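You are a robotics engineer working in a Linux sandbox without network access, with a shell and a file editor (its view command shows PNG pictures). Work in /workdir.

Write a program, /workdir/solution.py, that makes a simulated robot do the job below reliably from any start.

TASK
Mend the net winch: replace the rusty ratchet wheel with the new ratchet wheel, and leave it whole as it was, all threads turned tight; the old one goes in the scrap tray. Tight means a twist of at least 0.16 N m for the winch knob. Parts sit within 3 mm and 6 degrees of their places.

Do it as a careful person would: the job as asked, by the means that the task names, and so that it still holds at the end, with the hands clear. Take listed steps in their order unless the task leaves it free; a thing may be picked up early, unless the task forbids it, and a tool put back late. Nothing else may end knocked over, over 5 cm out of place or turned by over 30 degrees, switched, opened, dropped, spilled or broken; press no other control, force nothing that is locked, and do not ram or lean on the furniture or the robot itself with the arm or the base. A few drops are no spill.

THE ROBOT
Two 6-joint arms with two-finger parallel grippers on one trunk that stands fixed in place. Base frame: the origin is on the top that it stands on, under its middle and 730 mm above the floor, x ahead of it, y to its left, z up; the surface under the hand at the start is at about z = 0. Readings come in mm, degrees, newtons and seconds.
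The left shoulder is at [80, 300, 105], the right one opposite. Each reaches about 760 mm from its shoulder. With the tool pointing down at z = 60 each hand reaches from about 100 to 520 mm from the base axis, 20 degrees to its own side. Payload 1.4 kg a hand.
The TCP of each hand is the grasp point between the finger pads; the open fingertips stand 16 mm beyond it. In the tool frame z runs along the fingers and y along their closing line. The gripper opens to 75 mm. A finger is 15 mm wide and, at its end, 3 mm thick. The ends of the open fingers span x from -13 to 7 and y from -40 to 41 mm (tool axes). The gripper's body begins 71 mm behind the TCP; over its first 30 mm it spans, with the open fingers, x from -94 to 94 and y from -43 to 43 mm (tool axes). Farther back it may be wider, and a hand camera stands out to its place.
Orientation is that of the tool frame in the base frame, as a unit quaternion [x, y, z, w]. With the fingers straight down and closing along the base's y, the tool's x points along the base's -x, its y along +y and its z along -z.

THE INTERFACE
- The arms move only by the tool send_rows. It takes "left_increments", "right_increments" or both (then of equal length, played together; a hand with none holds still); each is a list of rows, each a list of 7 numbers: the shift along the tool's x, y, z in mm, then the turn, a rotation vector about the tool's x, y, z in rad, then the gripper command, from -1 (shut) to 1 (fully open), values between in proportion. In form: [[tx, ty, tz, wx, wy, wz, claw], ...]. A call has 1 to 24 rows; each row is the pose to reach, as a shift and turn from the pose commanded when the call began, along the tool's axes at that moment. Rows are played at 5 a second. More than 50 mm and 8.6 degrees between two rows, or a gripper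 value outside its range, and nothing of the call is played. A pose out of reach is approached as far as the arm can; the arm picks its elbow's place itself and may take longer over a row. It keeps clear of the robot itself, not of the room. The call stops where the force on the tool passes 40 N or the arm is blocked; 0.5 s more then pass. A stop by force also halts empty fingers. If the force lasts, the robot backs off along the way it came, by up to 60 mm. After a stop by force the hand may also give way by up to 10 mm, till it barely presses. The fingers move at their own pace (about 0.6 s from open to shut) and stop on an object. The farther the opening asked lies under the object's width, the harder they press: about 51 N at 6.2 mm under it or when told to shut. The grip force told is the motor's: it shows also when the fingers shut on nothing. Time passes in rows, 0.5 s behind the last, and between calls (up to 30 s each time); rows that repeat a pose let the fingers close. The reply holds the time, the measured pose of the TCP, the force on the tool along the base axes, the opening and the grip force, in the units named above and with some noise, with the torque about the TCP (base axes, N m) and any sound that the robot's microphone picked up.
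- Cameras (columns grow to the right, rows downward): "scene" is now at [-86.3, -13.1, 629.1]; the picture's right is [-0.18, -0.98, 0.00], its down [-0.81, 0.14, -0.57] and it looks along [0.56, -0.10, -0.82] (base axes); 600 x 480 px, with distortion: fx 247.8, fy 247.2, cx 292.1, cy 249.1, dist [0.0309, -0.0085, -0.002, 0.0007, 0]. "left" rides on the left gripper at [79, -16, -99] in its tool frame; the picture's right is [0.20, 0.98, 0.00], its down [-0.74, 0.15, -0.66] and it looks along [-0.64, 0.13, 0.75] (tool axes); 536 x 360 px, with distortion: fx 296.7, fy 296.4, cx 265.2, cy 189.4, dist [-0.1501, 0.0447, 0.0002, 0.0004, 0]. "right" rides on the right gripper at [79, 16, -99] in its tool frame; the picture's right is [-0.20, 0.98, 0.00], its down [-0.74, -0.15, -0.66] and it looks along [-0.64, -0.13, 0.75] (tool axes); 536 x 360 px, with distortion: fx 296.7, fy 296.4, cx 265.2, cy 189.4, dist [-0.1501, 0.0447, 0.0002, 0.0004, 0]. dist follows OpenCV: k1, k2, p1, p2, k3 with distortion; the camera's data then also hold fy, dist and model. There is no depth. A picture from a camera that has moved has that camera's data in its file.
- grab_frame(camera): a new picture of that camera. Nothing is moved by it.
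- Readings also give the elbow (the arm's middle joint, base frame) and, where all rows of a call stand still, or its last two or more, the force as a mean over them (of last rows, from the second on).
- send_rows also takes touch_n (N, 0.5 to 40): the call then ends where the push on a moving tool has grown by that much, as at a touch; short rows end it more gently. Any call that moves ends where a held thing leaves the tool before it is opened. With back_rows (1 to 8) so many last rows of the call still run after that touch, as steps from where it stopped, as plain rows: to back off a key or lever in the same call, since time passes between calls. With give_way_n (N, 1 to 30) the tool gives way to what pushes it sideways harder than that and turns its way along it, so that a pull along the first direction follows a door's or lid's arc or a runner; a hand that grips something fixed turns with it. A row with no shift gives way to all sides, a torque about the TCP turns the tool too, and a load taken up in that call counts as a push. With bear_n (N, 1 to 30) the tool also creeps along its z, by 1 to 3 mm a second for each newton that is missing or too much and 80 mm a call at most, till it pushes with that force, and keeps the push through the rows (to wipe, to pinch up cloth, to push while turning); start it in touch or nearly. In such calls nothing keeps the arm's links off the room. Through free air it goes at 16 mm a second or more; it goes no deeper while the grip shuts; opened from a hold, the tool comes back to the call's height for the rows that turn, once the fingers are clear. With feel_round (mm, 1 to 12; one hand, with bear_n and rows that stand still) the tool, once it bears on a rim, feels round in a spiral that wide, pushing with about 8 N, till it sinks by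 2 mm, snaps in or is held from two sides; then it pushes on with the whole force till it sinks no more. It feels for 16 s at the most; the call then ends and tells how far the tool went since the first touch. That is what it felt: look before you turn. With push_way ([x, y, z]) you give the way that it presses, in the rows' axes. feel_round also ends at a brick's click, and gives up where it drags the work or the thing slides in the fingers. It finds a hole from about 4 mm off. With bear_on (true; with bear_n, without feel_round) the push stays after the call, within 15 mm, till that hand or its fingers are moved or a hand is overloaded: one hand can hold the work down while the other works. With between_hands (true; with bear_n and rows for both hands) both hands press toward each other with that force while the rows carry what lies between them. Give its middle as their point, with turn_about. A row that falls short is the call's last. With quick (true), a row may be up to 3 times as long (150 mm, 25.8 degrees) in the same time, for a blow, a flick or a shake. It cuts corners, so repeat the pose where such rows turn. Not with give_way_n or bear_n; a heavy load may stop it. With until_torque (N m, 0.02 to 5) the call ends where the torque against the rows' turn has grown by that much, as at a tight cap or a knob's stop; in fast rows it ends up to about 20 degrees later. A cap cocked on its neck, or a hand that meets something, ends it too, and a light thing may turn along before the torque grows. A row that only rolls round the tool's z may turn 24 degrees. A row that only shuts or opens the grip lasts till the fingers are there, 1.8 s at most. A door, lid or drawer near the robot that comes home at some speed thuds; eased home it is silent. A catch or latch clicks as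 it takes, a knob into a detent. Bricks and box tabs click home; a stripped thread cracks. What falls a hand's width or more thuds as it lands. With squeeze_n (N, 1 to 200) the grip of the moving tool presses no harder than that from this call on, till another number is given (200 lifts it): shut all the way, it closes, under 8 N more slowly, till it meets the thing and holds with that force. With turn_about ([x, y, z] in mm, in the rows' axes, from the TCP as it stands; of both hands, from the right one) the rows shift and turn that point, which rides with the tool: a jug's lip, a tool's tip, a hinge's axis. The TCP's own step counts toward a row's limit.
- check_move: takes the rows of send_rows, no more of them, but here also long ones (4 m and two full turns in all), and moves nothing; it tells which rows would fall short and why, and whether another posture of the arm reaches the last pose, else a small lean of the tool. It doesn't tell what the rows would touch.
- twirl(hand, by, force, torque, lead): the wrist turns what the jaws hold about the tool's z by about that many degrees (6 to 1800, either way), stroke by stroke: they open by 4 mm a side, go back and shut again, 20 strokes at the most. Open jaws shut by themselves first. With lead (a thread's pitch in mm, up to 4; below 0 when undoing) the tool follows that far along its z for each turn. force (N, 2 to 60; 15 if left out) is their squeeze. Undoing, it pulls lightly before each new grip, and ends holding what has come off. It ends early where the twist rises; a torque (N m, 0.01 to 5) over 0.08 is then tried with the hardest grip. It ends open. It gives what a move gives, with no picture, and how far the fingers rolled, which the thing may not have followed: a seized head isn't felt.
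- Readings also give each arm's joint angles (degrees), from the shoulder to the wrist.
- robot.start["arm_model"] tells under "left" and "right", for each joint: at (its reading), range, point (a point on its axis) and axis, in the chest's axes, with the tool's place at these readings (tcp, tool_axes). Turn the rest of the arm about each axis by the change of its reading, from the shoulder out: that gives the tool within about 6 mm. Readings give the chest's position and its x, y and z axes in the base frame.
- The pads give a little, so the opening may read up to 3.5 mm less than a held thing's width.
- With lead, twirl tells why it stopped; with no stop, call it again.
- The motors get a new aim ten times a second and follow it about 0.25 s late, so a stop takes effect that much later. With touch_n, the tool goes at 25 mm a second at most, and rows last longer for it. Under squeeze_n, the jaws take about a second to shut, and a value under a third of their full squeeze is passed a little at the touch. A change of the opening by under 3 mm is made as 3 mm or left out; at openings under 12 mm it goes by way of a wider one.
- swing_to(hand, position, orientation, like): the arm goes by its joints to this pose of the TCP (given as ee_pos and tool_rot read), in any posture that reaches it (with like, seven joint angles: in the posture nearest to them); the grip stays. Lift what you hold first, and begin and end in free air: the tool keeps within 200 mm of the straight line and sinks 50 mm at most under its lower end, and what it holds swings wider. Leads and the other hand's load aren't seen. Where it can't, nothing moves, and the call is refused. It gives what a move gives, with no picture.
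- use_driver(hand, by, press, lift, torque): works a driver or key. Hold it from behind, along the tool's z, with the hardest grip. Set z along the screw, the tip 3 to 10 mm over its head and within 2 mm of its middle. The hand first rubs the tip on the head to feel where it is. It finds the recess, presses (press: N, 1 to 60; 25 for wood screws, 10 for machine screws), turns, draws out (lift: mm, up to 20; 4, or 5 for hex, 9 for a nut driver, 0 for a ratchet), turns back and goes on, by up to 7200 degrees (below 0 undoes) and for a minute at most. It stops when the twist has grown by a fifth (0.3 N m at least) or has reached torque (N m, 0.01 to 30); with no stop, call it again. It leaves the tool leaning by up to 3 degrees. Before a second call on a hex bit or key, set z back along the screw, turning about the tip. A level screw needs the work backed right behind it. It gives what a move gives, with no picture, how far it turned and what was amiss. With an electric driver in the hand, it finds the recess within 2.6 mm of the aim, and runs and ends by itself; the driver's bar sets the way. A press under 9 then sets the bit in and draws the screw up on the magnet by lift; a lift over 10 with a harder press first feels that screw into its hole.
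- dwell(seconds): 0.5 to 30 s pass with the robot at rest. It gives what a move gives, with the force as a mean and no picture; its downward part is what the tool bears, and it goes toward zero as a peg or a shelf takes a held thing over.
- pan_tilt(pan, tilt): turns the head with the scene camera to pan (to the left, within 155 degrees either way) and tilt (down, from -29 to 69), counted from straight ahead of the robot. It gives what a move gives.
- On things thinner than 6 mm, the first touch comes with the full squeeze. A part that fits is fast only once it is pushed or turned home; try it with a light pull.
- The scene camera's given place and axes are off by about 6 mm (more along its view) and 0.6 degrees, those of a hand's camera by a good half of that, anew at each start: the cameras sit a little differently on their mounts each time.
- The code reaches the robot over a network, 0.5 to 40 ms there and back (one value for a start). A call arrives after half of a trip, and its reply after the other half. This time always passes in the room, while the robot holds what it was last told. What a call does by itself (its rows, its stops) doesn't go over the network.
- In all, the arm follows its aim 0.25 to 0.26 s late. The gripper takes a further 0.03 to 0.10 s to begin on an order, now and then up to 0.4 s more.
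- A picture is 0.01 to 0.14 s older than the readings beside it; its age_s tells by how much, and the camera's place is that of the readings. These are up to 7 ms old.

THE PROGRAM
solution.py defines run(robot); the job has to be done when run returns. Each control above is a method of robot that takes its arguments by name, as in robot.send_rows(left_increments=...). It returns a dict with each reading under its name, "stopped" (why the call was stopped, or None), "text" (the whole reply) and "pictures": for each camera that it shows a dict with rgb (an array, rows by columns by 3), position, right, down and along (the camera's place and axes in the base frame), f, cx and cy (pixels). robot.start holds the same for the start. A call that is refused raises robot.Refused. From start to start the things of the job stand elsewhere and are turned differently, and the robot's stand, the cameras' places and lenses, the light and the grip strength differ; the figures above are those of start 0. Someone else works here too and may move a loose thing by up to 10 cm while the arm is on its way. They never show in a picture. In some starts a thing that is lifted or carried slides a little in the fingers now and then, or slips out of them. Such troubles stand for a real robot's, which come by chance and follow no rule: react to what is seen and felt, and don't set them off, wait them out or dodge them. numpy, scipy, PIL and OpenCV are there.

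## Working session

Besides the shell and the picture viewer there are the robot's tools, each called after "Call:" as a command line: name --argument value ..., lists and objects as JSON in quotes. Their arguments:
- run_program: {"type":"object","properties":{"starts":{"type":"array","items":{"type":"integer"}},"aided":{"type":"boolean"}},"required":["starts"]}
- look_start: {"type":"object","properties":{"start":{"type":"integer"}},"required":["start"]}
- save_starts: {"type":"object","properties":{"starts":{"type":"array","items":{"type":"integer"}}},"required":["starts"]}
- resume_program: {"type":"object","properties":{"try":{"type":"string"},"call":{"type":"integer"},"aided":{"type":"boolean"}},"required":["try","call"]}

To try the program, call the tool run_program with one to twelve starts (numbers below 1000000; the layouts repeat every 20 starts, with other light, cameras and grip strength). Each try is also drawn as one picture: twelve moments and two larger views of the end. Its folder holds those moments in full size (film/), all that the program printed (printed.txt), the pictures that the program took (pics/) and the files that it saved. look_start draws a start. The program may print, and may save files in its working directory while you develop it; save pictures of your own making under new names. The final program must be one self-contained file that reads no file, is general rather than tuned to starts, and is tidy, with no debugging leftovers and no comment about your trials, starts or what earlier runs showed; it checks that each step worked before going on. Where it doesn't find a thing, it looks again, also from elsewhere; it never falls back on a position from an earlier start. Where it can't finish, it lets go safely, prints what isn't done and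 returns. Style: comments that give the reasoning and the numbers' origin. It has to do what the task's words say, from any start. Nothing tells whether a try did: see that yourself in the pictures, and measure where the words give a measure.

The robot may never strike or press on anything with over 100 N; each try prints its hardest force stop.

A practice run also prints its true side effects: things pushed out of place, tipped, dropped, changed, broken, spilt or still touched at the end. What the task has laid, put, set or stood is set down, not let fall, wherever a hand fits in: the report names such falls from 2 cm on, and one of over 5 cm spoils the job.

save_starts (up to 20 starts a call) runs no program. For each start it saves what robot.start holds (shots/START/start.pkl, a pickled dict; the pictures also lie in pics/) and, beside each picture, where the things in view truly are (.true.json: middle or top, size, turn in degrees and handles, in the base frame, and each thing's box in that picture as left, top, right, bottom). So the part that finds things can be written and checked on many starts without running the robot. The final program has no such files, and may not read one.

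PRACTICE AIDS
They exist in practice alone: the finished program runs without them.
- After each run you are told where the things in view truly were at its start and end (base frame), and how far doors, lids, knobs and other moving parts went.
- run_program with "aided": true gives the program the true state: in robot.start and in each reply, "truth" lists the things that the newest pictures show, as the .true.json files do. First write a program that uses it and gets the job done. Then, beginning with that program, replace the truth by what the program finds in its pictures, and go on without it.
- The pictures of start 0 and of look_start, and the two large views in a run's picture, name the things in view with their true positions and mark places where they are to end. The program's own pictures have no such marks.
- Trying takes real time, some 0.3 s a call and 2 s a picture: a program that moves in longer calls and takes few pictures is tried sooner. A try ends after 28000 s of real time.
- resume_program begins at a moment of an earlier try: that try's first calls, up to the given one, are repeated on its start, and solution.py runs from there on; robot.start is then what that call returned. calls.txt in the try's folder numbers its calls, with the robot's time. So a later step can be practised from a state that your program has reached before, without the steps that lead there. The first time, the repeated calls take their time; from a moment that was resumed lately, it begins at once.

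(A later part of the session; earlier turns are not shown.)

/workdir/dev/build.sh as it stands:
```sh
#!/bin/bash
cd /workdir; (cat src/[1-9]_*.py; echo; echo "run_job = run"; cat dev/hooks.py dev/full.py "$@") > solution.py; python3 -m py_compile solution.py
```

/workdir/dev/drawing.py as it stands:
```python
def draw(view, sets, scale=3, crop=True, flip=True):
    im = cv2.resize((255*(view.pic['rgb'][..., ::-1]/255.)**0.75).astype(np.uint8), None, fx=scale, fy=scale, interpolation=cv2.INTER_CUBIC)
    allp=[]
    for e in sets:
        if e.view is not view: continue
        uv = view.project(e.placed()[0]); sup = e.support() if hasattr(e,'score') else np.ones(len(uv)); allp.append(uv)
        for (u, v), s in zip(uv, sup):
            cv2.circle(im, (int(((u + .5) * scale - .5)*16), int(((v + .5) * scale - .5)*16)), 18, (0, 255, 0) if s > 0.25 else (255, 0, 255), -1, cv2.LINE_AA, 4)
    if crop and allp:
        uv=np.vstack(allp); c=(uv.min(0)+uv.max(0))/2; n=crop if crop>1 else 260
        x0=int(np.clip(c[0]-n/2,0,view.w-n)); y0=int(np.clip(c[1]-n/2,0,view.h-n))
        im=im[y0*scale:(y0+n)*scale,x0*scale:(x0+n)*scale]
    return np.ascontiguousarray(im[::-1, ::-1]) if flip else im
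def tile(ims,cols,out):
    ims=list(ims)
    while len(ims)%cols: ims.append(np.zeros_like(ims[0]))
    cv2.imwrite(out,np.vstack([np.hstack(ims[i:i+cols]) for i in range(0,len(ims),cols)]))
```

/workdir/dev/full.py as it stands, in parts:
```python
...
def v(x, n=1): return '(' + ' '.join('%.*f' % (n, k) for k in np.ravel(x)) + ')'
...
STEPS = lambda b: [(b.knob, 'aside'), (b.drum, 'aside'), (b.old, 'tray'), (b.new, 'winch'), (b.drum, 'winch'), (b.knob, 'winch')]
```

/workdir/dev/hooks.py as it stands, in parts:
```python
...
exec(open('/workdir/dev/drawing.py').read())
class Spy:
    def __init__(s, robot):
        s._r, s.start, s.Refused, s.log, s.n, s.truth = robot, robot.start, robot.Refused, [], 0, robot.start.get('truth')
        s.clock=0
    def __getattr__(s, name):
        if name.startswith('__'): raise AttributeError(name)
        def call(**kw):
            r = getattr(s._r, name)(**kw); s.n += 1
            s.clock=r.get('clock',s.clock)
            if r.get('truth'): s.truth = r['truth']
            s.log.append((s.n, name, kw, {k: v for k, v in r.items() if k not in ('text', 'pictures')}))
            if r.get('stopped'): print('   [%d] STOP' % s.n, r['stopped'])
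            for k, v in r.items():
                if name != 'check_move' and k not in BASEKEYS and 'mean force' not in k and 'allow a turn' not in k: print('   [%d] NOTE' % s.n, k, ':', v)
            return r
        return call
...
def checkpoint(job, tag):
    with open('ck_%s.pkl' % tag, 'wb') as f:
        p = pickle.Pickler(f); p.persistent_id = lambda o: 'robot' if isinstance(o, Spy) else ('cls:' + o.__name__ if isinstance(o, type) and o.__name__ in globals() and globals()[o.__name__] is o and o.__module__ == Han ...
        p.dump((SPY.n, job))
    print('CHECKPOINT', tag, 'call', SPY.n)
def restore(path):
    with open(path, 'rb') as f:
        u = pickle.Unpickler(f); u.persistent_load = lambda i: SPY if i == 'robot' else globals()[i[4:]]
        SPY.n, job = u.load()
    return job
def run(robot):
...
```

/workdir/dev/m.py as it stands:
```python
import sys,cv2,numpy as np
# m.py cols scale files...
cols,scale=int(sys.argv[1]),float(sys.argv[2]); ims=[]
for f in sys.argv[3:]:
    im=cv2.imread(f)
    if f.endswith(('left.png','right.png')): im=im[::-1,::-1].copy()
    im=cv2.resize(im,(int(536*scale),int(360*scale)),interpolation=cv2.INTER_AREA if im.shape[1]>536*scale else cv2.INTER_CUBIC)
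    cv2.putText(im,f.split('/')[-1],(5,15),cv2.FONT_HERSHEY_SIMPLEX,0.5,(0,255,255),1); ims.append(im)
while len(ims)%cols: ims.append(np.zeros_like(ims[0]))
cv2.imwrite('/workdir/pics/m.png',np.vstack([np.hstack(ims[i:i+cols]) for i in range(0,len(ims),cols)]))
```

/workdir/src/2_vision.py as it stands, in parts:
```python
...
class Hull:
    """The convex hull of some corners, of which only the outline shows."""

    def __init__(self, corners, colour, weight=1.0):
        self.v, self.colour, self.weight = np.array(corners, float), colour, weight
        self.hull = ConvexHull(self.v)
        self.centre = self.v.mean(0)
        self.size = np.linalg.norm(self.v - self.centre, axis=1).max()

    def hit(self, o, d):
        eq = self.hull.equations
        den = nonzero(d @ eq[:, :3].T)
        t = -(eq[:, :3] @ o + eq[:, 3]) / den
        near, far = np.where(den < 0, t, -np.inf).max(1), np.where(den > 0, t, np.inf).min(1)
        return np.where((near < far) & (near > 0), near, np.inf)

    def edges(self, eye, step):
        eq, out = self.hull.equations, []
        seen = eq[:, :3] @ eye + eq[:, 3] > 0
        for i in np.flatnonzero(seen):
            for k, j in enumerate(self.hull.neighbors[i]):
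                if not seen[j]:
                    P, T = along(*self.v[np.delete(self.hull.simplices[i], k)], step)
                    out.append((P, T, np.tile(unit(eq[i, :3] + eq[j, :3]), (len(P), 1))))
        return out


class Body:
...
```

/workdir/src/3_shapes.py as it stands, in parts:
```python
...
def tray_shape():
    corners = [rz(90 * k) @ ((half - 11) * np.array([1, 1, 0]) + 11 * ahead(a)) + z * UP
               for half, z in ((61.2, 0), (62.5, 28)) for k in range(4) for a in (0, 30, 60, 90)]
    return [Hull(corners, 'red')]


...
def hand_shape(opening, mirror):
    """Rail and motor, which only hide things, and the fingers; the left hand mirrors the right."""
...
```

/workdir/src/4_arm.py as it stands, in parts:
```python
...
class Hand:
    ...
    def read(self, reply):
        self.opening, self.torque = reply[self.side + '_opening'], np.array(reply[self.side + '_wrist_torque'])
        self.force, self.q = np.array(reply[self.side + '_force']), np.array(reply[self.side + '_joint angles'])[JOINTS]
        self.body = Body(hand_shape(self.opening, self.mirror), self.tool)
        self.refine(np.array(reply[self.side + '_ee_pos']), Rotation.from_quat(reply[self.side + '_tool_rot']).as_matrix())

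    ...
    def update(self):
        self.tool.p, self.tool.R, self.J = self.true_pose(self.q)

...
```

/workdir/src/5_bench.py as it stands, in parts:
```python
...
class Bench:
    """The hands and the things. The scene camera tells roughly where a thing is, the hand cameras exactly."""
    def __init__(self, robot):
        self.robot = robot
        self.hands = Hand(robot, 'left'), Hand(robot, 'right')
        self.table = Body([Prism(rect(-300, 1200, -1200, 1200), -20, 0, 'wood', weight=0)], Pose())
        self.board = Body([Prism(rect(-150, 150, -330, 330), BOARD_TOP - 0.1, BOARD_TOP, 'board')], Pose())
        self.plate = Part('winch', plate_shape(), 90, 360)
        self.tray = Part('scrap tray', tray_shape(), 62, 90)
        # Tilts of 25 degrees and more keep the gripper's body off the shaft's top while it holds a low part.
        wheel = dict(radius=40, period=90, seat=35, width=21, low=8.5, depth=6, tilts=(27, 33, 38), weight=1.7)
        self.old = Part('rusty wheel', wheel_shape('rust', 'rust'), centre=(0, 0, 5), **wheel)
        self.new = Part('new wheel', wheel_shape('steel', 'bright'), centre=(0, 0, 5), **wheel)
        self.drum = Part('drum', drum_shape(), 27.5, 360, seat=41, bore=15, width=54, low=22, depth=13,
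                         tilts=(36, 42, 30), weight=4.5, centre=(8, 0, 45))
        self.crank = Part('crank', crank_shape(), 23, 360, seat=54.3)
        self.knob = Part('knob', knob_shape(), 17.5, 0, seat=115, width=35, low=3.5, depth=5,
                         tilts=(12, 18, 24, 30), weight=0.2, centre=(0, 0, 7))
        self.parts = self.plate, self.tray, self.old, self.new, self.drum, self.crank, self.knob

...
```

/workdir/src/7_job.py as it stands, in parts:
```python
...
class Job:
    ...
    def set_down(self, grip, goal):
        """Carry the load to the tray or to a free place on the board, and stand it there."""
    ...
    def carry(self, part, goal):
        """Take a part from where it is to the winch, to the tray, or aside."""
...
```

```bash
cd /workdir; cut -c1-220 runs/011_start0/printed.txt | head -230
```

```text
[  1   0s]  SPOT True winch (293.3 -34.6 0.0)/-98.9/0.0 T-est (-3.2 -11.6 0.0)/-1/0
[  1   0s]  SPOT True scrap (282.0 135.3 11.0)/3.0/0.0 T-est (1.0 -11.3 0.0)/-2/0
[  1   0s]  SPOT True new w (238.1 -332.6 11.0)/45.6/0.0 T-est (-8.1 -8.4 -0.4)/0/0
CHECKPOINT 001_step call 1
[  1   0s]  carry knob aside
[  1   0s]   take knob aside
[  1   0s]    approach knob aside
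[  1   0s]     retire left
[  1   0s]      travel left (277.4 401.5 160.0) .
[  3   4s]       . travel l tip (276.1 402.2 161.1) aim-q (-0.2 -0.4 0.7 -0.9 0.2 -0.9) F (2 1 2) T (-0.08 0.07 0.01) o 75.0 
[  3   4s]     get_bearings right
[  3   4s]      watch right distance=150
[  3   4s]       travel right (194.2 -147.2 150.0) .
[  5   7s]        . travel r tip (193.4 -149.1 150.8) aim-q (0.6 -0.4 0.8 -1.2 0.9 0.8) F (2 -0 2) T (-0.05 0.07 0.05) o 75.0 
[  6   7s]      LOOK r d(-3.6 25.8 11.4) r(4.8 -3.3 0.4) winch:0.68 rusty:0.76 drum:0.74 crank:0.52 knob:0.66 cpu 0.5
[  6   7s]              winch (293.3 -34.7 0.0)/-99.0/0.0 T-est (-3.1 -11.6 0.0)/-1/0
[  6   7s]              knob (293.2 -34.6 115.2)/-99.0/0.0 T-est (-3.2 -11.4 -0.2)/-1/0
[  6   7s]     travel right (288.5 -40.1 159.0) .
[  8   9s]      . travel r tip (290.4 -40.8 159.3) aim-q (-0.4 0.7 -0.7 0.8 -0.4 -0.5) F (-4 -3 -2) T (0.02 -0.06 -0.06) o 75.0 
[  9   9s]     LOOK r d(-2.2 4.4 0.6) r(-0.2 -0.6 0.0) winch:0.62 rusty:0.72 drum:0.73 crank:0.53 knob:0.62 cpu 0.2
[  9   9s]             winch (293.2 -34.9 -0.0)/-99.1/0.0 T-est (-3.0 -11.3 0.0)/-1/0
[  9   9s]             knob (293.4 -35.3 114.6)/-99.1/0.0 T-est (-3.5 -10.7 0.4)/-1/0
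[ 10  10s]    . move r tip (290.6 -36.9 137.2) aim-q (-0.4 -0.8 0.7 -0.9 -0.6 -0.5) F (2 4 2) T (-0.07 0.02 -0.07) o 75.0 
[ 11  10s]    LOOK r d(-0.3 -0.4 0.0) r(-0.2 -0.1 0.1) winch:0.67 rusty:0.70 drum:0.74 crank:0.52 knob:0.64 cpu 0.1
[ 11  10s]            winch (293.2 -35.0 -0.0)/-99.2/0.0 T-est (-3.0 -11.2 0.0)/-1/0
[ 11  10s]            knob (293.5 -35.4 114.7)/-99.2/0.0 T-est (-3.5 -10.6 0.3)/-1/0
[ 12  11s]    . move r tip (293.0 -34.3 117.0) aim-q (-0.4 0.8 0.1 -0.5 -0.5 -0.6) F (-0 2 2) T (-0.09 0.06 -0.04) o 75.0 
[ 13  12s]    . nudge r tip (293.9 -35.0 117.1) aim-q (-0.4 -0.8 0.0 -0.4 -0.5 -0.5) F (2 1 0) T (0.00 -0.01 -0.07) o 75.0 
[ 14  13s]    . nudge r tip (293.7 -34.9 117.1) aim-q (-0.3 -1.0 -0.1 -0.3 -0.4 0.5) F (4 3 1) T (-0.05 0.04 0.06) o 75.0 
[ 15  14s]    . nudge r tip (293.7 -34.8 117.2) aim-q (-0.3 -1.3 -0.0 -0.4 -0.4 0.5) F (3 2 1) T (-0.03 0.01 0.05) o 75.0 
[ 16  16s]    . set_opening r tip (294.4 -34.3 117.0) aim-q (-0.2 -1.4 -0.0 -0.2 -0.3 0.4) F (2 4 1) T (-0.03 0.00 0.00) o 44.5 
[ 16  16s]    let_go right
[ 17  17s]     . relax r tip (294.3 -34.0 117.0) aim-q (-0.1 0.0 -0.1 0.0 -0.4 0.2) F (-1 -0 -1) T (0.00 -0.03 0.01) o 75.0 
[ 18  18s]     . move r tip (286.1 -44.2 171.7) aim-q (-0.3 0.4 -1.4 1.1 -0.3 -0.3) F (-3 -1 -3) T (-0.01 -0.05 -0.05) o 75.0 
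[ 18  18s]    approach knob aside
[ 18  18s]     retire left
[ 18  18s]     get_bearings right
[ 18  18s]     travel right (288.7 -40.8 158.6) .
[ 20  20s]      . travel r tip (287.9 -39.8 158.2) aim-q (0.3 -0.8 0.6 -1.0 0.3 0.7) F (4 3 3) T (-0.02 0.09 0.04) o 75.0 
[ 21  20s]     LOOK r d(0.3 -0.4 0.1) r(-0.0 -0.1 -0.2) winch:0.61 rusty:0.65 drum:0.75 crank:0.55 knob:0.62 cpu 0.1
[ 21  20s]             winch (293.0 -34.9 -0.0)/-99.1/0.0 T-est (-2.8 -11.4 0.0)/-1/0
[ 21  20s]             knob (293.0 -34.9 114.3)/-99.1/0.0 T-est (-3.0 -11.1 0.7)/-1/0
[ 22  21s]    . move r tip (290.5 -36.7 137.3) aim-q (0.4 -0.7 0.4 -0.8 0.3 0.4) F (3 3 2) T (-0.05 0.04 0.01) o 75.0 
[ 23  21s]    LOOK r d(0.1 -0.3 0.1) r(-0.0 -0.0 -0.1) winch:0.65 rusty:0.72 drum:0.72 crank:0.54 knob:0.65 cpu 0.1
[ 23  21s]            winch (292.9 -34.8 -0.0)/-99.1/0.0 T-est (-2.7 -11.4 0.0)/-1/0
[ 23  21s]            knob (293.0 -34.9 114.6)/-99.1/0.0 T-est (-3.0 -11.1 0.4)/-1/0
[ 24  22s]    . move r tip (293.8 -33.3 119.3) aim-q (0.4 0.7 0.4 -0.6 0.1 -0.5) F (0 1 1) T (-0.06 0.04 -0.06) o 75.0 
[ 25  23s]    . set_opening r tip (294.3 -33.3 119.0) aim-q (0.4 0.8 0.2 -0.4 0.1 -0.3) F (3 -0 4) T (0.00 0.10 -0.08) o 34.7 
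CHECKPOINT 025_take_off call 25
[ 25  23s]   take_off Grip(right knob off 148 tilt 12)
[ 25  23s]    unscrew Grip(right knob off 148 tilt 12)
[ 26  26s]     . unscrew r tip (292.3 -32.9 119.4) aim-q (0.4 0.8 -1.2 1.2 -0.4 -0.8) F (-5 -5 -5) T (0.15 -0.29 -0.04) o 34.7 
[ 26  26s]     stroke Grip(right knob off 148 tilt 12) -65 65
[ 27  30s]      . stroke r tip (292.8 -37.3 122.8) aim-q (0.7 1.0 -0.9 0.5 -1.1 -1.4) F (-4 -4 -0) T (0.01 -0.05 -0.05) o 34.2 
[ 27  30s]     stroke Grip(right knob off 148 tilt 12) -65 65
[ 28  35s]      . stroke r tip (292.8 -37.2 122.7) aim-q (0.6 1.1 -1.0 0.6 -1.2 -1.5) F (-4 -7 0) T (0.03 -0.21 -0.08) o 34.6 
[ 28  35s]     stroke Grip(right knob off 148 tilt 12) -65 65
[ 29  40s]      . stroke r tip (292.9 -37.5 122.4) aim-q (0.4 1.1 -1.3 0.9 -1.7 -1.7) F (-3 -5 2) T (-0.06 -0.12 -0.10) o 34.7 
[ 29  40s]     stroke Grip(right knob off 148 tilt 12) -65 65
[ 30  45s]      . stroke r tip (292.8 -37.1 123.0) aim-q (0.3 1.1 -1.2 0.8 -1.7 -1.4) F (-4 -5 0) T (-0.08 -0.24 -0.01) o 34.9 
[ 31  45s]     LOOK r d(1.0 -1.0 -0.4) r(-0.2 0.1 -0.4) winch:0.58 rusty:0.69 drum:0.66 crank:0.51 knob:0.46 cpu 0.2
[ 31  45s]             winch (292.7 -34.9 -0.0)/-98.7/0.0 T-est (-2.7 -11.4 0.0)/-1/0
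[ 31  45s]             knob (292.7 -34.9 116.7)/-98.8/0.0 T-est (-2.7 -11.1 0.3)/-178/0
[ 31  45s]     stroke Grip(right knob off 148 tilt 12) -65 65
[ 32  50s]      . stroke r tip (294.0 -37.9 124.2) aim-q (0.9 1.0 -0.9 0.6 -1.2 -1.5) F (-2 -5 1) T (-0.02 0.04 -0.09) o 34.7 
[ 32  50s]     stroke Grip(right knob off 148 tilt 12) -65 65
[ 33  55s]      . stroke r tip (293.7 -37.9 124.9) aim-q (0.6 1.0 -0.9 0.6 -1.5 -1.7) F (-2 -4 -0) T (-0.07 0.06 -0.07) o 34.4 
[ 33  55s]     stroke Grip(right knob off 148 tilt 12) -65 65
[ 34  60s]      . stroke r tip (294.0 -37.6 123.6) aim-q (0.9 0.9 -1.2 1.0 -1.0 -1.6) F (-2 -5 0) T (-0.10 0.28 -0.12) o 33.9 
[ 34  60s]     stroke Grip(right knob off 148 tilt 12) -65 65
[ 35  65s]      . stroke r tip (293.7 -38.2 125.1) aim-q (0.7 0.9 -1.0 0.6 -1.4 -1.4) F (-2 -5 0) T (-0.12 0.28 -0.10) o 34.2 
[ 36  65s]     LOOK r d(0.2 -0.5 0.1) r(-0.1 0.1 -0.1) winch:0.54 rusty:0.67 drum:0.66 crank:0.50 knob:0.41 cpu 0.2
[ 36  65s]             winch (292.7 -35.0 -0.0)/-98.7/0.0 T-est (-2.7 -11.2 0.0)/-1/0
[ 36  65s]             knob (292.7 -35.1 119.1)/-98.7/0.0 T-est (-2.7 -10.9 -0.1)/-41/0
[ 36  65s]     stroke Grip(right knob off 148 tilt 12) -65 65
[ 37  70s]      . stroke r tip (293.5 -37.8 125.6) aim-q (0.8 0.8 -0.9 0.6 -1.1 -1.5) F (-2 -5 -0) T (-0.26 0.24 -0.13) o 34.7 
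[ 37  70s]     stroke Grip(right knob off 148 tilt 12) -65 65
[ 38  76s]      . stroke r tip (293.6 -38.1 125.4) aim-q (0.6 0.8 -1.1 0.7 -1.5 -1.5) F (-3 -5 -1) T (-0.07 -0.03 -0.06) o 34.9 
[ 38  76s]     stroke Grip(right knob off 148 tilt 12) -65 65
[ 39  80s]      . stroke r tip (293.3 -37.2 127.6) aim-q (0.9 1.0 -0.9 0.7 -0.9 -1.6) F (-3 -5 1) T (-0.01 0.13 -0.07) o 34.7 
[ 39  80s]     stroke Grip(right knob off 148 tilt 12) -65 65
[ 40  85s]      . stroke r tip (293.4 -37.6 127.8) aim-q (0.7 1.1 -1.2 1.0 -1.2 -1.8) F (-2 -4 0) T (-0.38 0.43 -0.08) o 34.4 
[ 41  85s]     LOOK r d(0.2 -0.3 0.1) r(-0.0 0.1 0.0) winch:0.56 rusty:0.70 drum:0.66 crank:0.49 knob:0.39 cpu 0.2
[ 41  85s]             winch (292.7 -35.0 -0.0)/-98.7/0.0 T-est (-2.7 -11.2 0.0)/-1/0
[ 41  85s]             knob (292.7 -35.1 121.3)/-98.7/0.0 T-est (-2.7 -10.9 -0.3)/100/0
[ 41  85s]     stroke Grip(right knob off 148 tilt 12) -65 65
[ 42  90s]      . stroke r tip (293.2 -37.4 128.0) aim-q (0.9 1.1 -1.3 1.0 -0.9 -1.5) F (-2 -4 -0) T (-0.33 0.42 -0.10) o 33.9 
[ 42  90s]     stroke Grip(right knob off 148 tilt 12) -65 65
[ 43  95s]      . stroke r tip (293.3 -37.5 129.2) aim-q (0.9 1.2 -1.3 1.1 -0.9 -1.8) F (-1 -4 0) T (-0.11 0.41 -0.12) o 34.2 
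[ 43  95s]     stroke Grip(right knob off 148 tilt 12) -65 65
[ 44 100s]      . stroke r tip (293.4 -37.5 130.1) aim-q (0.8 0.7 -0.6 0.3 -1.0 -1.6) F (-3 -5 -0) T (0.03 0.20 -0.07) o 34.6 
[ 44 100s]     stroke Grip(right knob off 148 tilt 12) -65 65
[ 45 105s]      . stroke r tip (293.4 -37.5 129.7) aim-q (0.8 1.0 -1.2 0.9 -1.1 -1.8) F (-1 -4 1) T (-0.24 0.51 -0.08) o 34.7 
[ 46 105s]     LOOK r d(0.2 -0.6 -0.1) r(-0.0 0.1 0.1) winch:0.56 rusty:0.72 drum:0.67 crank:0.49 knob:0.45 cpu 0.2
[ 46 105s]             winch (292.6 -35.1 -0.0)/-98.8/0.0 T-est (-2.6 -11.1 0.0)/-1/0
[ 46 105s]             knob (292.5 -35.1 123.3)/-98.8/0.0 T-est (-2.5 -10.9 0.7)/-122/0
[ 46 105s]     stroke Grip(right knob off 148 tilt 12) -65 65
[ 47 110s]      . stroke r tip (293.3 -37.3 130.3) aim-q (0.8 1.0 -1.0 0.8 -1.0 -1.4) F (-2 -4 -0) T (0.05 -0.07 -0.03) o 34.9 
[ 47 110s]     stroke Grip(right knob off 148 tilt 12) -65 0
[ 48 114s]      . stroke r tip (291.4 -36.2 130.5) aim-q (0.5 -0.4 0.6 -1.4 -0.8 -1.4) F (2 0 4) T (-0.02 0.04 -0.07) o 34.6 
[ 49 116s]     . move r tip (290.0 -36.5 140.2) aim-q (0.4 1.0 -1.4 1.0 -0.4 0.2) F (-4 -4 -3) T (0.03 -0.10 -0.02) o 34.6 
[ 49 116s]    draw_off Grip(right knob off 148 tilt 12) -99.1 -99.1
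[ 50 117s]     . move r tip (290.0 -37.1 149.9) aim-q (0.4 0.6 -0.8 0.6 -0.5 -0.6) F (-3 -4 -3) T (0.01 -0.07 -0.08) o 34.6 knob (291.8 -35.0 143.5)/-99.4/0.3 T-est (-2.8 -11.0 -0.5)/64/0
[ 51 117s]     LOOK r d(-0.1 0.5 -0.1) r(0.2 0.0 0.1) winch:0.74 rusty:0.73 drum:0.73 crank:0.53 knob:0.67 cpu 0.1
[ 51 117s]             winch (292.6 -35.1 -0.0)/-98.9/0.0 T-est (-2.5 -11.1 0.0)/-1/0
[ 51 117s]             knob (291.5 -35.1 143.5)/-99.3/0.8 T-est (-2.5 -11.0 -0.5)/64/0
CHECKPOINT 051_set_down call 51
[ 51 117s]   set_down Grip(right knob off 148 tilt 12) aside
[ 51 117s]    travel right (405.3 -207.9 37.3) .
[ 53 119s]     . travel r tip (404.1 -206.4 37.0) aim-q (0.3 0.4 0.7 -1.2 -0.4 0.5) F (-0 0 1) T (-0.09 0.03 0.03) o 34.6 knob (406.2 -206.0 30.7)/-132.8/0.5 T-est (-8.3 -15.0 0.3)/64/1
[ 53 119s]    lower right (407.4 -207.5 11.0) -132.9
[ 54 121s]     . move r tip (403.8 -208.5 15.5) aim-q (-0.2 1.1 1.3 -2.5 0.3 -0.4) F (0 1 6) T (-0.02 0.08 -0.08) o 34.6 knob (405.9 -208.1 9.3)/-133.1/0.3 T-est (-9.0 -12.8 1.7)/65/0
[ 54 121s]    let_go right
[ 55 122s]     . relax r tip (403.7 -208.0 15.6) aim-q (-0.1 0.0 -0.2 -0.1 -0.3 0.0) F (-1 0 0) T (-0.08 0.00 -0.03) o 74.6 
[ 56 124s]     . move r tip (392.0 -211.6 71.8) aim-q (-0.5 -1.0 -0.9 1.0 -0.3 -0.4) F (-0 1 -2) T (-0.03 -0.06 -0.02) o 74.6 
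[ 57 124s]    LOOK r d(-0.3 -0.0 0.6) r(0.1 -0.1 -0.0) knob:0.73 cpu 0.1
[ 57 124s]            knob (404.4 -208.5 10.9)/-132.8/0.0 T-est (-7.4 -12.5 0.1)/65/0
CHECKPOINT 057_step call 57
[ 57 124s]  carry drum aside
[ 57 124s]   take drum aside
[ 57 124s]    approach drum aside
[ 57 124s]     retire right
[ 57 124s]      travel right (277.4 -401.3 160.0) .
[ 59 126s]       . travel r tip (276.7 -400.3 162.0) aim-q (-0.3 -0.4 0.7 0.7 0.2 -0.5) F (3 -0 2) T (0.00 -0.06 -0.01) o 74.6 
[ 59 126s]     get_bearings left
[ 59 126s]      watch left distance=150
[ 59 126s]       travel left (207.0 88.1 150.0) .
[ 61 128s]        . travel l tip (203.7 84.3 149.7) aim-q (-0.0 -1.1 1.2 -1.0 0.6 0.3) F (2 -3 3) T (0.07 0.04 -0.08) o 75.0 
[ 62 128s]      LOOK l d(-5.6 6.6 2.6) r(-0.6 -0.4 2.0) winch:0.49 rusty:0.46 drum:0.73 crank:0.44 cpu 0.5
[ 62 128s]              winch (292.6 -35.2 -0.0)/-99.0/0.0 T-est (-2.5 -11.1 0.0)/-1/0
[ 62 128s]     travel left (285.1 -7.6 119.4) .
[ 64 131s]      . travel l tip (286.8 -3.7 116.3) aim-q (-0.2 0.6 -1.1 -0.9 -1.0 -1.0) F (-4 4 -3) T (0.09 0.02 0.09) o 75.0 
[ 65 131s]     LOOK l d(3.4 3.8 -0.3) r(0.2 -0.3 -0.2) winch:0.59 rusty:0.37 drum:0.69 crank:0.41 cpu 0.2
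[ 65 131s]             winch (292.5 -35.4 -0.0)/-99.0/0.0 T-est (-2.3 -10.9 0.0)/-1/0
[ 65 131s]             drum (292.4 -35.4 41.0)/-98.9/0.1 T-est (-2.5 -10.6 -0.6)/-1/0
[ 66 132s]    . move l tip (288.7 -24.3 95.4) aim-q (0.2 0.7 0.8 -1.1 -0.5 0.5) F (0 0 2) T (0.14 0.02 -0.03) o 75.0 
[ 67 132s]    LOOK l d(2.1 1.0 0.7) r(0.1 -0.1 0.1) winch:0.56 rusty:0.38 drum:0.68 crank:0.44 cpu 0.1
[ 67 132s]            winch (292.0 -35.6 -0.0)/-99.1/0.0 T-est (-1.8 -10.6 0.0)/-1/0
[ 67 132s]            drum (292.0 -35.8 41.0)/-98.9/0.1 T-est (-2.0 -10.3 -0.6)/-1/0
[ 68 134s]    . move l tip (294.9 -43.7 67.8) aim-q (0.4 0.9 0.8 -1.1 0.5 0.5) F (1 1 3) T (0.03 0.05 -0.07) o 75.0 
[ 69 135s]    . set_opening l tip (294.6 -44.4 67.7) aim-q (0.4 0.8 0.7 -0.9 0.7 0.4) F (1 1 4) T (0.06 0.15 -0.11) o 54.9 
CHECKPOINT 069_take_off call 69
[ 69 135s]   take_off Grip(left drum off 24 tilt 36)
[ 69 135s]    draw_off Grip(left drum off 24 tilt 36) -98.9 -98.9
[ 70 138s]     . move l tip (294.6 -43.0 165.4) aim-q (0.4 -0.9 -2.3 -2.2 -0.2 -0.4) F (-2 4 -9) T (-0.05 -0.02 0.01) o 54.9 drum (292.0 -34.0 138.8)/-98.9/0.7 T-est (-2.3 -12.7 -1.4)/-1/1
[ 71 138s]     LOOK l d(0.1 0.1 0.3) r(-0.1 -0.1 0.0) drum:0.72 crank:0.40 cpu 0.1
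[ 71 138s]             drum (292.7 -34.9 139.1)/-99.0/0.4 T-est (-2.5 -12.0 -1.7)/-1/1
CHECKPOINT 071_set_down call 71
[ 71 138s]   set_down Grip(left drum off 24 tilt 36) aside
[ 71 138s]    travel left (442.5 171.0 57.7) .
[ 73 141s]     . travel l tip (441.2 174.7 51.0) aim-q (0.1 -3.0 -0.2 -4.5 0.2 0.7) F (7 -2 -4) T (0.09 0.12 -0.07) o 54.9 drum (432.8 177.6 24.5)/-42.3/1.4 T-est (3.4 -13.2 1.9)/-2/2
[ 73 141s]    lower left (434.7 173.6 11.0) -42.7
[ 74 142s]     . move l tip (442.1 170.9 35.6) aim-q (0.3 -0.1 0.5 -5.5 -0.6 0.6) F (-0 1 0) T (0.17 0.12 -0.03) o 54.9 drum (434.3 173.5 8.8)/-42.6/0.1 T-est (3.7 -12.5 2.6)/-1/1
[ 74 142s]    let_go left
[ 75 144s]     . relax l tip (441.5 171.6 35.3) aim-q (0.2 -0.3 0.1 -0.7 -0.1 0.1) F (-0 1 -1) T (0.04 0.04 -0.02) o 74.9 
[ 76 145s]     . move l tip (409.7 182.9 85.9) aim-q (0.0 -0.9 -1.0 0.9 -0.3 0.0) F (-0 1 -3) T (-0.03 -0.10 0.02) o 74.9 
[ 77 145s]    LOOK l d(1.8 -0.8 3.0) r(-0.5 -0.4 0.0) drum:0.75 crank:0.48 cpu 0.4
[ 77 145s]            drum (435.1 174.4 10.9)/-42.1/0.0 T-est (1.9 -13.4 -0.5)/-2/0
CHECKPOINT 077_step call 77
[ 77 145s]  carry rusty wheel tray
[ 77 145s]   take rusty wheel tray
[ 77 145s]    approach rusty wheel tray
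[ 77 145s]     retire right
[ 77 145s]     get_bearings left
[ 77 145s]     travel left (296.3 -9.5 104.4) .
[ 79 149s]      . travel l tip (294.8 -9.3 105.3) aim-q (0.0 1.0 -1.1 0.8 -1.0 -1.0) F (-4 4 -3) T (0.03 -0.06 0.07) o 74.9 
[ 80 149s]     LOOK l d(-0.2 1.2 -2.1) r(0.5 0.2 0.1) winch:0.51 rusty:0.48 cpu 0.1
[ 80 149s]             winch (291.9 -35.6 -0.0)/-99.0/0.0 T-est (-1.7 -10.7 0.0)/-1/0
[ 80 149s]             rusty (291.9 -35.4 35.0)/-99.4/0.0 T-est (-1.9 -10.6 -0.4)/-1/0
[ 81 150s]    . move l tip (294.8 -22.8 76.0) aim-q (0.3 1.0 0.2 -0.4 -0.7 0.5) F (-0 0 2) T (0.09 0.01 0.00) o 74.9 
[ 82 150s]    LOOK l d(0.6 0.4 0.3) r(0.0 -0.0 0.1) winch:0.51 rusty:0.51 cpu 0.1
[ 82 150s]            winch (291.8 -35.7 -0.0)/-99.0/0.0 T-est (-1.6 -10.6 0.0)/-1/0
[ 82 150s]            rusty (291.9 -35.6 35.0)/-99.2/0.0 T-est (-1.9 -10.4 -0.4)/-1/0
[ 83 151s]    . move l tip (290.8 -40.2 48.4) aim-q (0.2 1.2 0.4 -0.5 0.5 0.1) F (1 0 3) T (0.00 0.06 -0.08) o 74.9 
[ 84 152s]    . nudge l tip (291.2 -39.9 47.0) aim-q (0.2 1.1 0.5 -0.5 0.8 0.6) F (-2 2 3) T (-0.03 0.12 -0.07) o 74.9 
[ 85 154s]    . set_opening l tip (291.0 -39.9 47.3) aim-q (0.3 1.2 0.4 -0.4 1.0 0.2) F (-1 3 5) T (-0.38 -0.32 0.05) o 21.8 
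CHECKPOINT 085_take_off call 85
[ 85 154s]   take_off Grip(left rusty wheel off 0 tilt 27)
[ 85 154s]    draw_off Grip(left rusty wheel off 0 tilt 27) -99.2 -99.2
[ 86 156s]     . move l tip (289.7 -38.9 153.7) aim-q (0.2 0.5 -1.6 0.2 0.2 -0.9) F (-4 6 -6) T (-0.06 0.00 0.02) o 21.8 rusty (290.3 -34.3 141.4)/-99.2/0.6 T-est (-2.4 -11.6 -0.8)/-1/1
[ 87 156s]     LOOK l d(-0.7 -0.2 0.6) r(-0.1 -0.0 0.1) winch:0.47 rusty:0.54 cpu 0.1
[ 87 156s]             winch (292.0 -35.6 -0.0)/-99.1/0.0 T-est (-1.8 -10.6 0.0)/-1/0
[ 87 156s]             rusty (289.7 -34.7 141.7)/-99.1/1.0 T-est (-1.7 -11.2 -1.1)/-1/1
CHECKPOINT 087_set_down call 87
[ 87 156s]   set_down Grip(left rusty wheel off 0 tilt 27) tray
[ 87 156s]    travel left (285.5 132.7 72.7) .
[ 89 159s]     . travel l tip (282.4 132.6 71.5) aim-q (-0.3 -1.4 0.2 -2.1 0.9 1.1) F (3 -3 -0) T (0.08 0.05 -0.08) o 21.8 rusty (278.9 135.3 58.9)/-37.7/0.8 T-est (-1.0 -12.2 -1.3)/-2/1
[ 90 159s]    LOOK l d(-2.8 -1.3 -0.0) r(-0.2 0.2 -0.4) winch:0.54 rusty:0.44 scrap:0.66 cpu 0.2
[ 90 159s]            winch (292.3 -35.6 -0.0)/-99.1/0.0 T-est (-2.1 -10.7 0.0)/-1/0
[ 90 159s]            rusty (275.7 134.1 59.0)/-38.1/1.2 T-est (2.1 -11.1 -1.4)/-2/1
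[ 90 159s]            scrap (279.8 135.1 11.0)/2.2/0.0 T-est (3.2 -11.1 0.0)/-1/0
[ 91 160s]    . move l tip (282.1 132.9 56.3) aim-q (-0.1 0.3 -0.1 -1.6 0.8 0.6) F (0 -0 -0) T (0.00 0.07 -0.07) o 21.8 rusty (278.3 135.7 43.8)/-36.5/0.6 T-est (2.6 -10.7 -0.2)/-1/0
[ 91 160s]    lower left (279.8 135.1 15.0) -36.6
[ 92 162s]     . move l tip (286.0 130.6 27.0) aim-q (-0.1 1.1 1.1 -2.8 0.7 0.3) F (-2 1 8) T (0.18 0.25 -0.03) o 21.8 rusty (282.4 133.2 14.4)/-36.3/0.7 T-est (2.7 -10.3 0.2)/-2/0
[ 92 162s]    let_go left
[ 93 164s]     . relax l tip (285.6 130.1 27.4) aim-q (-0.2 -0.1 -0.3 -0.2 0.0 0.0) F (0 1 -1) T (-0.01 0.00 -0.04) o 75.0 
[ 94 165s]     . move l tip (264.4 147.4 83.2) aim-q (0.1 -0.8 -0.8 0.8 0.3 0.1) F (-0 0 -4) T (-0.05 -0.05 0.03) o 75.0 
[ 95 165s]    LOOK l d(0.5 0.2 0.8) r(-0.1 -0.3 0.0) winch:0.56 ~rusty:0.00 cpu 0.3
[ 95 165s]            winch (292.2 -35.7 -0.0)/-99.1/0.0 T-est (-2.1 -10.6 0.0)/-1/0
[ 95 165s]            rusty (282.4 133.2 15.0)/-36.6/0.0 T-est (2.6 -10.2 -0.4)/-1/0
[ 95 165s]    !! set_down Slipped the rusty wheel does not stand where it was put
[ 95 165s]   !! carry Slipped the rusty wheel does not stand where it was put
Traceback (most recent call last):
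  File "solution.py", line 1821, in run
    main(SPY)
    ~~~~^^^^^
  File "solution.py", line 1899, in main
    job.carry(part, goal)
    ~~~~~~~~~^^^^^^^^^^^^
  File "solution.py", line 1855, in outer
    try: return inner(self, *a, **k)
                ~~~~~^^^^^^^^^^^^^^^
  File "solution.py", line 1702, in carry
    return self.put_on(grip) if goal == 'winch' else self.set_down(grip, goal)
                                                     ~~~~~~~~~~~~~^^^^^^^^^^^^
  File "solution.py", line 1855, in outer
    try: return inner(self, *a, **k)
                ~~~~~^^^^^^^^^^^^^^^
  File "solution.py", line 1471, in set_down
    raise Slipped(f'the {part.name} does not stand where it was put')
<run_path>.Slipped: the rusty wheel does not stand where it was put
real time 438 s, cpu 9 s, calls 95
```

View /workdir/runs/011_start0/film.png

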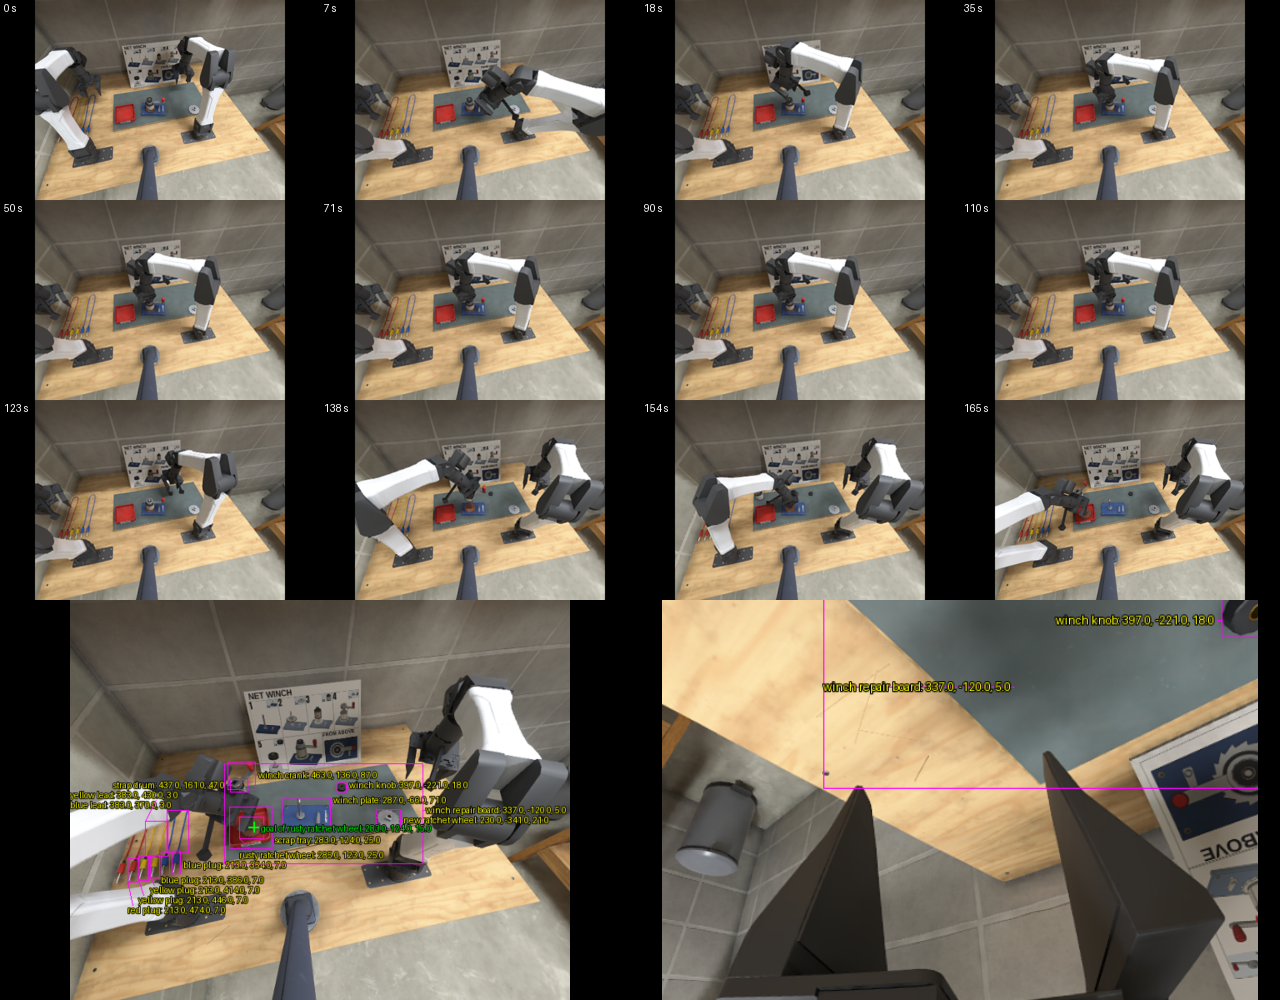

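```bash
cd /workdir; python3 - <<'E'
s=open('src/2_vision.py').read()
s=s.replace('''    """The convex hull of some corners, of which only the outline shows."""

    def __init__(self, corners, colour, weight=1.0):
        self.v, self.colour, self.weight = np.array(corners, float), colour, weight
''','''    """The convex hull of some corners, of which only the outline shows; a hollow one is open at the top."""

    def __init__(self, corners, colour, hollow=False):
        self.v, self.colour, self.weight, self.hollow = np.array(corners, float), colour, 1.0, hollow
''')
s=s.replace('''        return np.where((near < far) & (near > 0), near, np.inf)
''','''        into = self.hollow & (o[2] + near * d[:, 2] > self.v[:, 2].max() - 0.01)
        return np.where((near < far) & (near > 0), np.where(into, far, near), np.inf)
''')
open('src/2_vision.py','w').write(s)
s=open('src/3_shapes.py').read()
s=s.replace("return [Hull(corners, 'red')]","return [Hull(corners, 'red', hollow=True)]")
open('src/3_shapes.py','w').write(s)
s=open('src/5_bench.py').read()
s=s.replace("weight=1.7)","weight=2.0)").replace("weight=4.5,","weight=5.4,").replace("width=35, low=3.5, depth=5,","width=35, low=4.5, depth=5,")
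open('src/5_bench.py','w').write(s)
E
cat >> dev/full.py <<'E'
def resume(path):
    job, args = restore(path)
    H = globals()['Hand']; globals()['Hand'] = lambda *a: None
    fresh = Bench(None); globals()['Hand'] = H
    for a, b in zip(job.bench.parts, fresh.parts):
        a.__dict__.update({k: v for k, v in b.__dict__.items() if k not in ('pose', 'place')})
    for h in job.bench.hands: h.body = Body(hand_shape(h.opening, h.mirror), h.tool)
    return job, args
def steps(job, first, last=6):
    for part, goal in STEPS(job.bench)[first:last]:
        checkpoint((job, (part, goal)), '%03d_step' % SPY.n)
        job.carry(part, goal)
    checkpoint((job, ()), '%03d_end' % SPY.n)
E
cat > dev/r.py <<'E'
def main(robot):
    job, args = resume('/workdir/runs/011_start0/ck_087_set_down.pkl')
    job.set_down(*args)
    steps(job, 3, 5)
E
dev/build.sh dev/r.py; sed -n 85,90p runs/011_start0/calls.txt | cut -c1-150
```

```text
85 153.5 s send_rows
86 156.1 s send_rows
87 156.1 s grab_frame
88 156.3 s check_move
89 159.2 s send_rows
90 159.2 s grab_frame
```

Call:
resume_program --try "011_start0" --call 87 --aided true

```text
start 0: the program ran to its end; ended at 165 s after 8 calls; force stops 0; side effects: none; picture: runs/012_start0/film.png
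truly, at the start (base frame, mm): winch plate middle [287.0, -66.0, 71.0], turned -100.0 degrees; new ratchet wheel middle [230.0, -341.0, 21.0], turned -134.0 degrees; strap drum middle [290.0, -46.0, 77.0], turned -100.0 degrees; winch crank middle [284.0, -81.0, 117.0], turned -100.0 degrees; winch knob middle [290.0, -46.0, 122.0], turned -100.0 degrees; rusty ratchet wheel middle [290.0, -46.0, 45.0], turned -100.0 degrees; winch scrap top [283.0, 124.0, 15.0], turned -89.0 degrees; blue lead middle [383.0, 370.0, 3.0]; yellow lead middle [383.0, 430.0, 3.0]; blue plug middle [213.0, 354.0, 7.0], turned 90.0 degrees; winch repair board middle [337.0, -120.0, 5.0], turned -89.0 degrees; blue plug middle [213.0, 386.0, 7.0], turned 90.0 degrees; red lead middle [383.0, 490.0, 3.0]; scrap tray middle [283.0, 124.0, 25.0], turned -89.0 degrees; winch leaflet middle [623.0, -134.0, 133.0], turned -89.0 degrees; red plug middle [213.0, 506.0, 7.0], turned 90.0 degrees
truly, at the end (base frame, mm): winch plate middle [287.0, -66.0, 71.0], turned -100.0 degrees; new ratchet wheel middle [230.0, -341.0, 21.0], turned -134.0 degrees; strap drum middle [437.0, 161.0, 47.0], turned -44.0 degrees; winch crank middle [463.0, 136.0, 87.0], turned -44.0 degrees; winch knob middle [397.0, -221.0, 18.0], turned -68.0 degrees; rusty ratchet wheel middle [286.0, 123.0, 25.0], turned -38.0 degrees; winch scrap top [283.0, 124.0, 15.0], turned -89.0 degrees; scrap tray middle [283.0, 124.0, 25.0], turned -89.0 degrees; blue plug middle [213.0, 354.0, 7.0], turned 90.0 degrees; blue plug middle [213.0, 386.0, 7.0], turned 90.0 degrees; blue lead middle [383.0, 370.0, 3.0]; winch repair board middle [337.0, -120.0, 5.0], turned -89.0 degrees; yellow plug middle [213.0, 414.0, 7.0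], turned 90.0 degrees; yellow plug middle [213.0, 446.0, 7.0], turned 90.0 degrees; yellow lead middle [383.0, 430.0, 3.0]; red plug middle [213.0, 474.0, 7.0], turned 90.0 degrees
CHECKPOINT 087_set_down call 87
[ 87   0s]  set_down Grip(left rusty wheel off 0 tilt 27) tray
[ 87   0s]   travel left (285.5 132.7 72.7) .
[ 89 159s]    . travel l tip (283.7 133.2 71.8) aim-q (-0.1 -1.5 0.1 -2.1 0.7 0.9) F (3 -2 -1) T (0.02 0.09 -0.08) o 21.8 rusty (280.2 135.9 59.2)/-37.3/0.6 T-est (-0.3 -11.8 -1.6)/-2/1
[ 90 159s]   LOOK l d(-3.5 -0.8 0.0) r(-0.2 0.3 -0.4) winch:0.54 rusty:0.33 scrap:0.72 cpu 0.2
[ 90 159s]           winch (292.3 -35.6 -0.0)/-99.1/0.0 T-est (-2.2 -10.7 0.0)/-1/0
[ 90 159s]           rusty (276.4 135.2 59.4)/-38.0/1.1 T-est (3.4 -11.2 -1.8)/-1/1
[ 90 159s]           scrap (280.0 135.9 10.9)/1.4/0.0 T-est (3.0 -11.9 0.1)/-0/0
[ 91 160s]   . move l tip (282.3 132.2 57.5) aim-q (0.1 -0.0 0.3 -2.1 0.8 0.6) F (1 0 0) T (0.02 0.09 -0.05) o 21.8 rusty (278.4 135.1 45.0)/-36.8/0.7 T-est (4.4 -11.0 -1.4)/-1/0
[ 91 160s]   lower left (280.0 135.9 14.9) -36.6
[ 92 162s]    . move l tip (285.5 131.2 27.1) aim-q (-0.1 0.8 1.5 -3.4 0.8 0.4) F (-2 1 6) T (0.17 0.24 -0.03) o 21.8 rusty (281.9 133.8 14.5)/-36.5/0.4 T-est (4.1 -10.9 0.1)/-2/0
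[ 92 162s]   let_go left
[ 93 164s]    . relax l tip (285.1 130.9 27.5) aim-q (-0.1 -0.1 -0.2 -0.2 0.0 -0.0) F (-1 -0 -0) T (0.01 0.01 0.03) o 75.0 
[ 94 165s]    . move l tip (264.0 148.0 83.1) aim-q (0.1 -0.6 -1.0 1.0 0.1 -0.5) F (-1 -1 -2) T (-0.06 -0.03 0.02) o 75.0 
[ 95 165s]   LOOK l d(0.7 0.2 0.8) r(-0.1 -0.3 0.1) winch:0.56 ~rusty:0.00 cpu 0.7
[ 95 165s]           winch (292.2 -35.7 -0.0)/-99.1/0.0 T-est (-2.1 -10.5 0.0)/-1/0
[ 95 165s]           rusty (281.9 133.8 14.9)/-36.6/0.0 T-est (4.1 -10.8 -0.3)/-1/0
[ 95 165s]   !! set_down Slipped the rusty wheel does not stand where it was put
Traceback (most recent call last):
  File "solution.py", line 1822, in run
    main(SPY)
    ~~~~^^^^^
  File "solution.py", line 1910, in main
    job.set_down(*args)
    ~~~~~~~~~~~~^^^^^^^
  File "solution.py", line 1856, in outer
    try: return inner(self, *a, **k)
                ~~~~~^^^^^^^^^^^^^^^
  File "solution.py", line 1472, in set_down
    raise Slipped(f'the {part.name} does not stand where it was put')
<run_path>.Slipped: the rusty wheel does not stand where it was put
real time 21 s, cpu 2 s, calls 95
```

```bash
cd /workdir; ls runs/012_start0 runs/012_start0/pics; python3 dev/m.py 2 1.2 runs/012_start0/dbg_0090_look0.jpg runs/012_start0/dbg_0095_look0.jpg
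```

```text
runs/012_start0:
calls.txt
ck_087_set_down.pkl
dbg_0090_look0.jpg
dbg_0095_look0.jpg
film
film.png
log.pkl
pics
printed.txt
solution.py

runs/012_start0/pics:
107_left.json
107_left.png
110_left.json
110_left.png
116_left.json
116_left.png
```

View /workdir/pics/m.png

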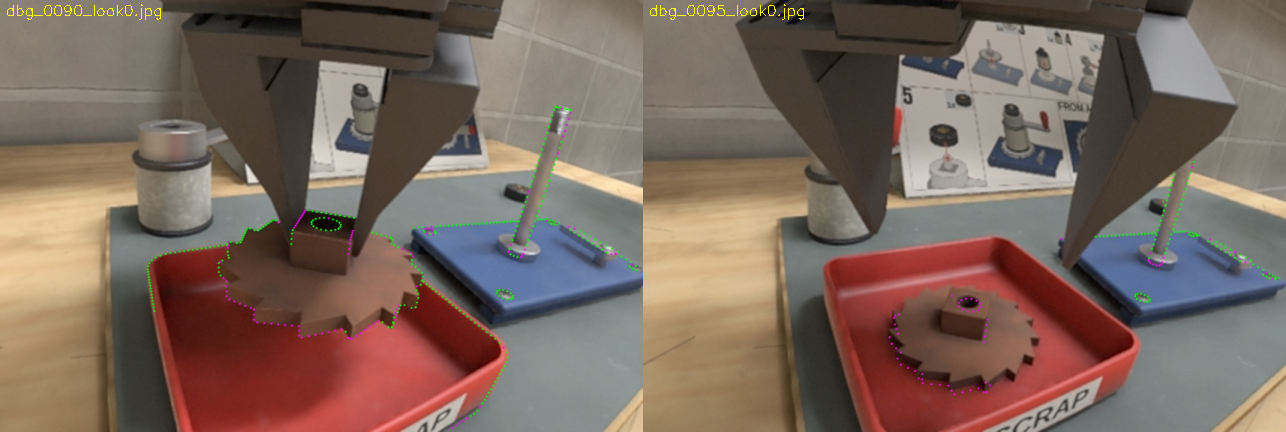

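```bash
cd /workdir; python3 - <<'E'
s=open('src/2_vision.py').read()
s=s.replace("np.where(into, far, near), np.inf)","np.where(into, far - 2, near), np.inf)  # walls 2 mm thick")
open('src/2_vision.py','w').write(s)
s=open('dev/hooks.py').read()
s=s.replace("""{k: v for k, v in r.items() if k not in ('text', 'pictures')}))""","""pack(r, name)))""")
s=s.replace("class Spy:","""def pack(r, name):
    out = {k: v for k, v in r.items() if k != 'pictures' and (k != 'text' or name == 'check_move')}
    if name in ('grab_frame', 'start'):
        out['pictures'] = {c: {**p, 'rgb': cv2.imencode('.png', p['rgb'])[1]} for c, p in r.get('pictures', {}).items()}
    return out
class Spy:""")
s=s.replace("        s.clock=0\n","        s.clock=0; s.log.append((0, 'start', {}, pack(robot.start, 'start')))\n")
open('dev/hooks.py','w').write(s)
E
cat > dev/replay.py <<'E'
# replay.py RUN script.py : runs the present code against the recorded replies of a run (in /tmp/replay)
import sys, os, glob, pickle, cv2
rundir, script = os.path.abspath(sys.argv[1]), os.path.abspath(sys.argv[2])
log = pickle.load(open(rundir + '/log.pkl', 'rb'))
def unpack(r):
    r = dict(r); r['pictures'] = {c: {**p, 'rgb': cv2.imdecode(p['rgb'], 1)} for c, p in r.get('pictures', {}).items()}
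    return r
class Played:
    class Refused(Exception): pass
    start = unpack(log[0][3])
    def __getattr__(s, name):
        def call(**kw):
            rest = [e for e in log if e[0] > SPY.n]
            if name == 'check_move' and (not rest or rest[0][1] != name): SPY.n -= 1; return {'text': 'every row is in reach'}
            while rest and rest[0][1] == 'check_move' and name != 'check_move': SPY.n += 1; rest.pop(0)
            if not rest or rest[0][1] != name: print('REPLAY ENDS at', SPY.n, name); os._exit(0)
            return unpack(rest[0][3])
        return call
os.makedirs('/tmp/replay', exist_ok=True); [os.remove(f) for f in glob.glob('/tmp/replay/*')]; os.chdir('/tmp/replay')
for f in sorted(glob.glob('/workdir/src/[1-9]_*.py')): exec(compile(open(f).read(), f, 'exec'))
run_job = run
for f in ('/workdir/dev/hooks.py', '/workdir/dev/full.py', script): exec(compile(open(f).read(), f, 'exec'))
run(Played())
E
dev/build.sh dev/r.py
```

```text
(no output)
```

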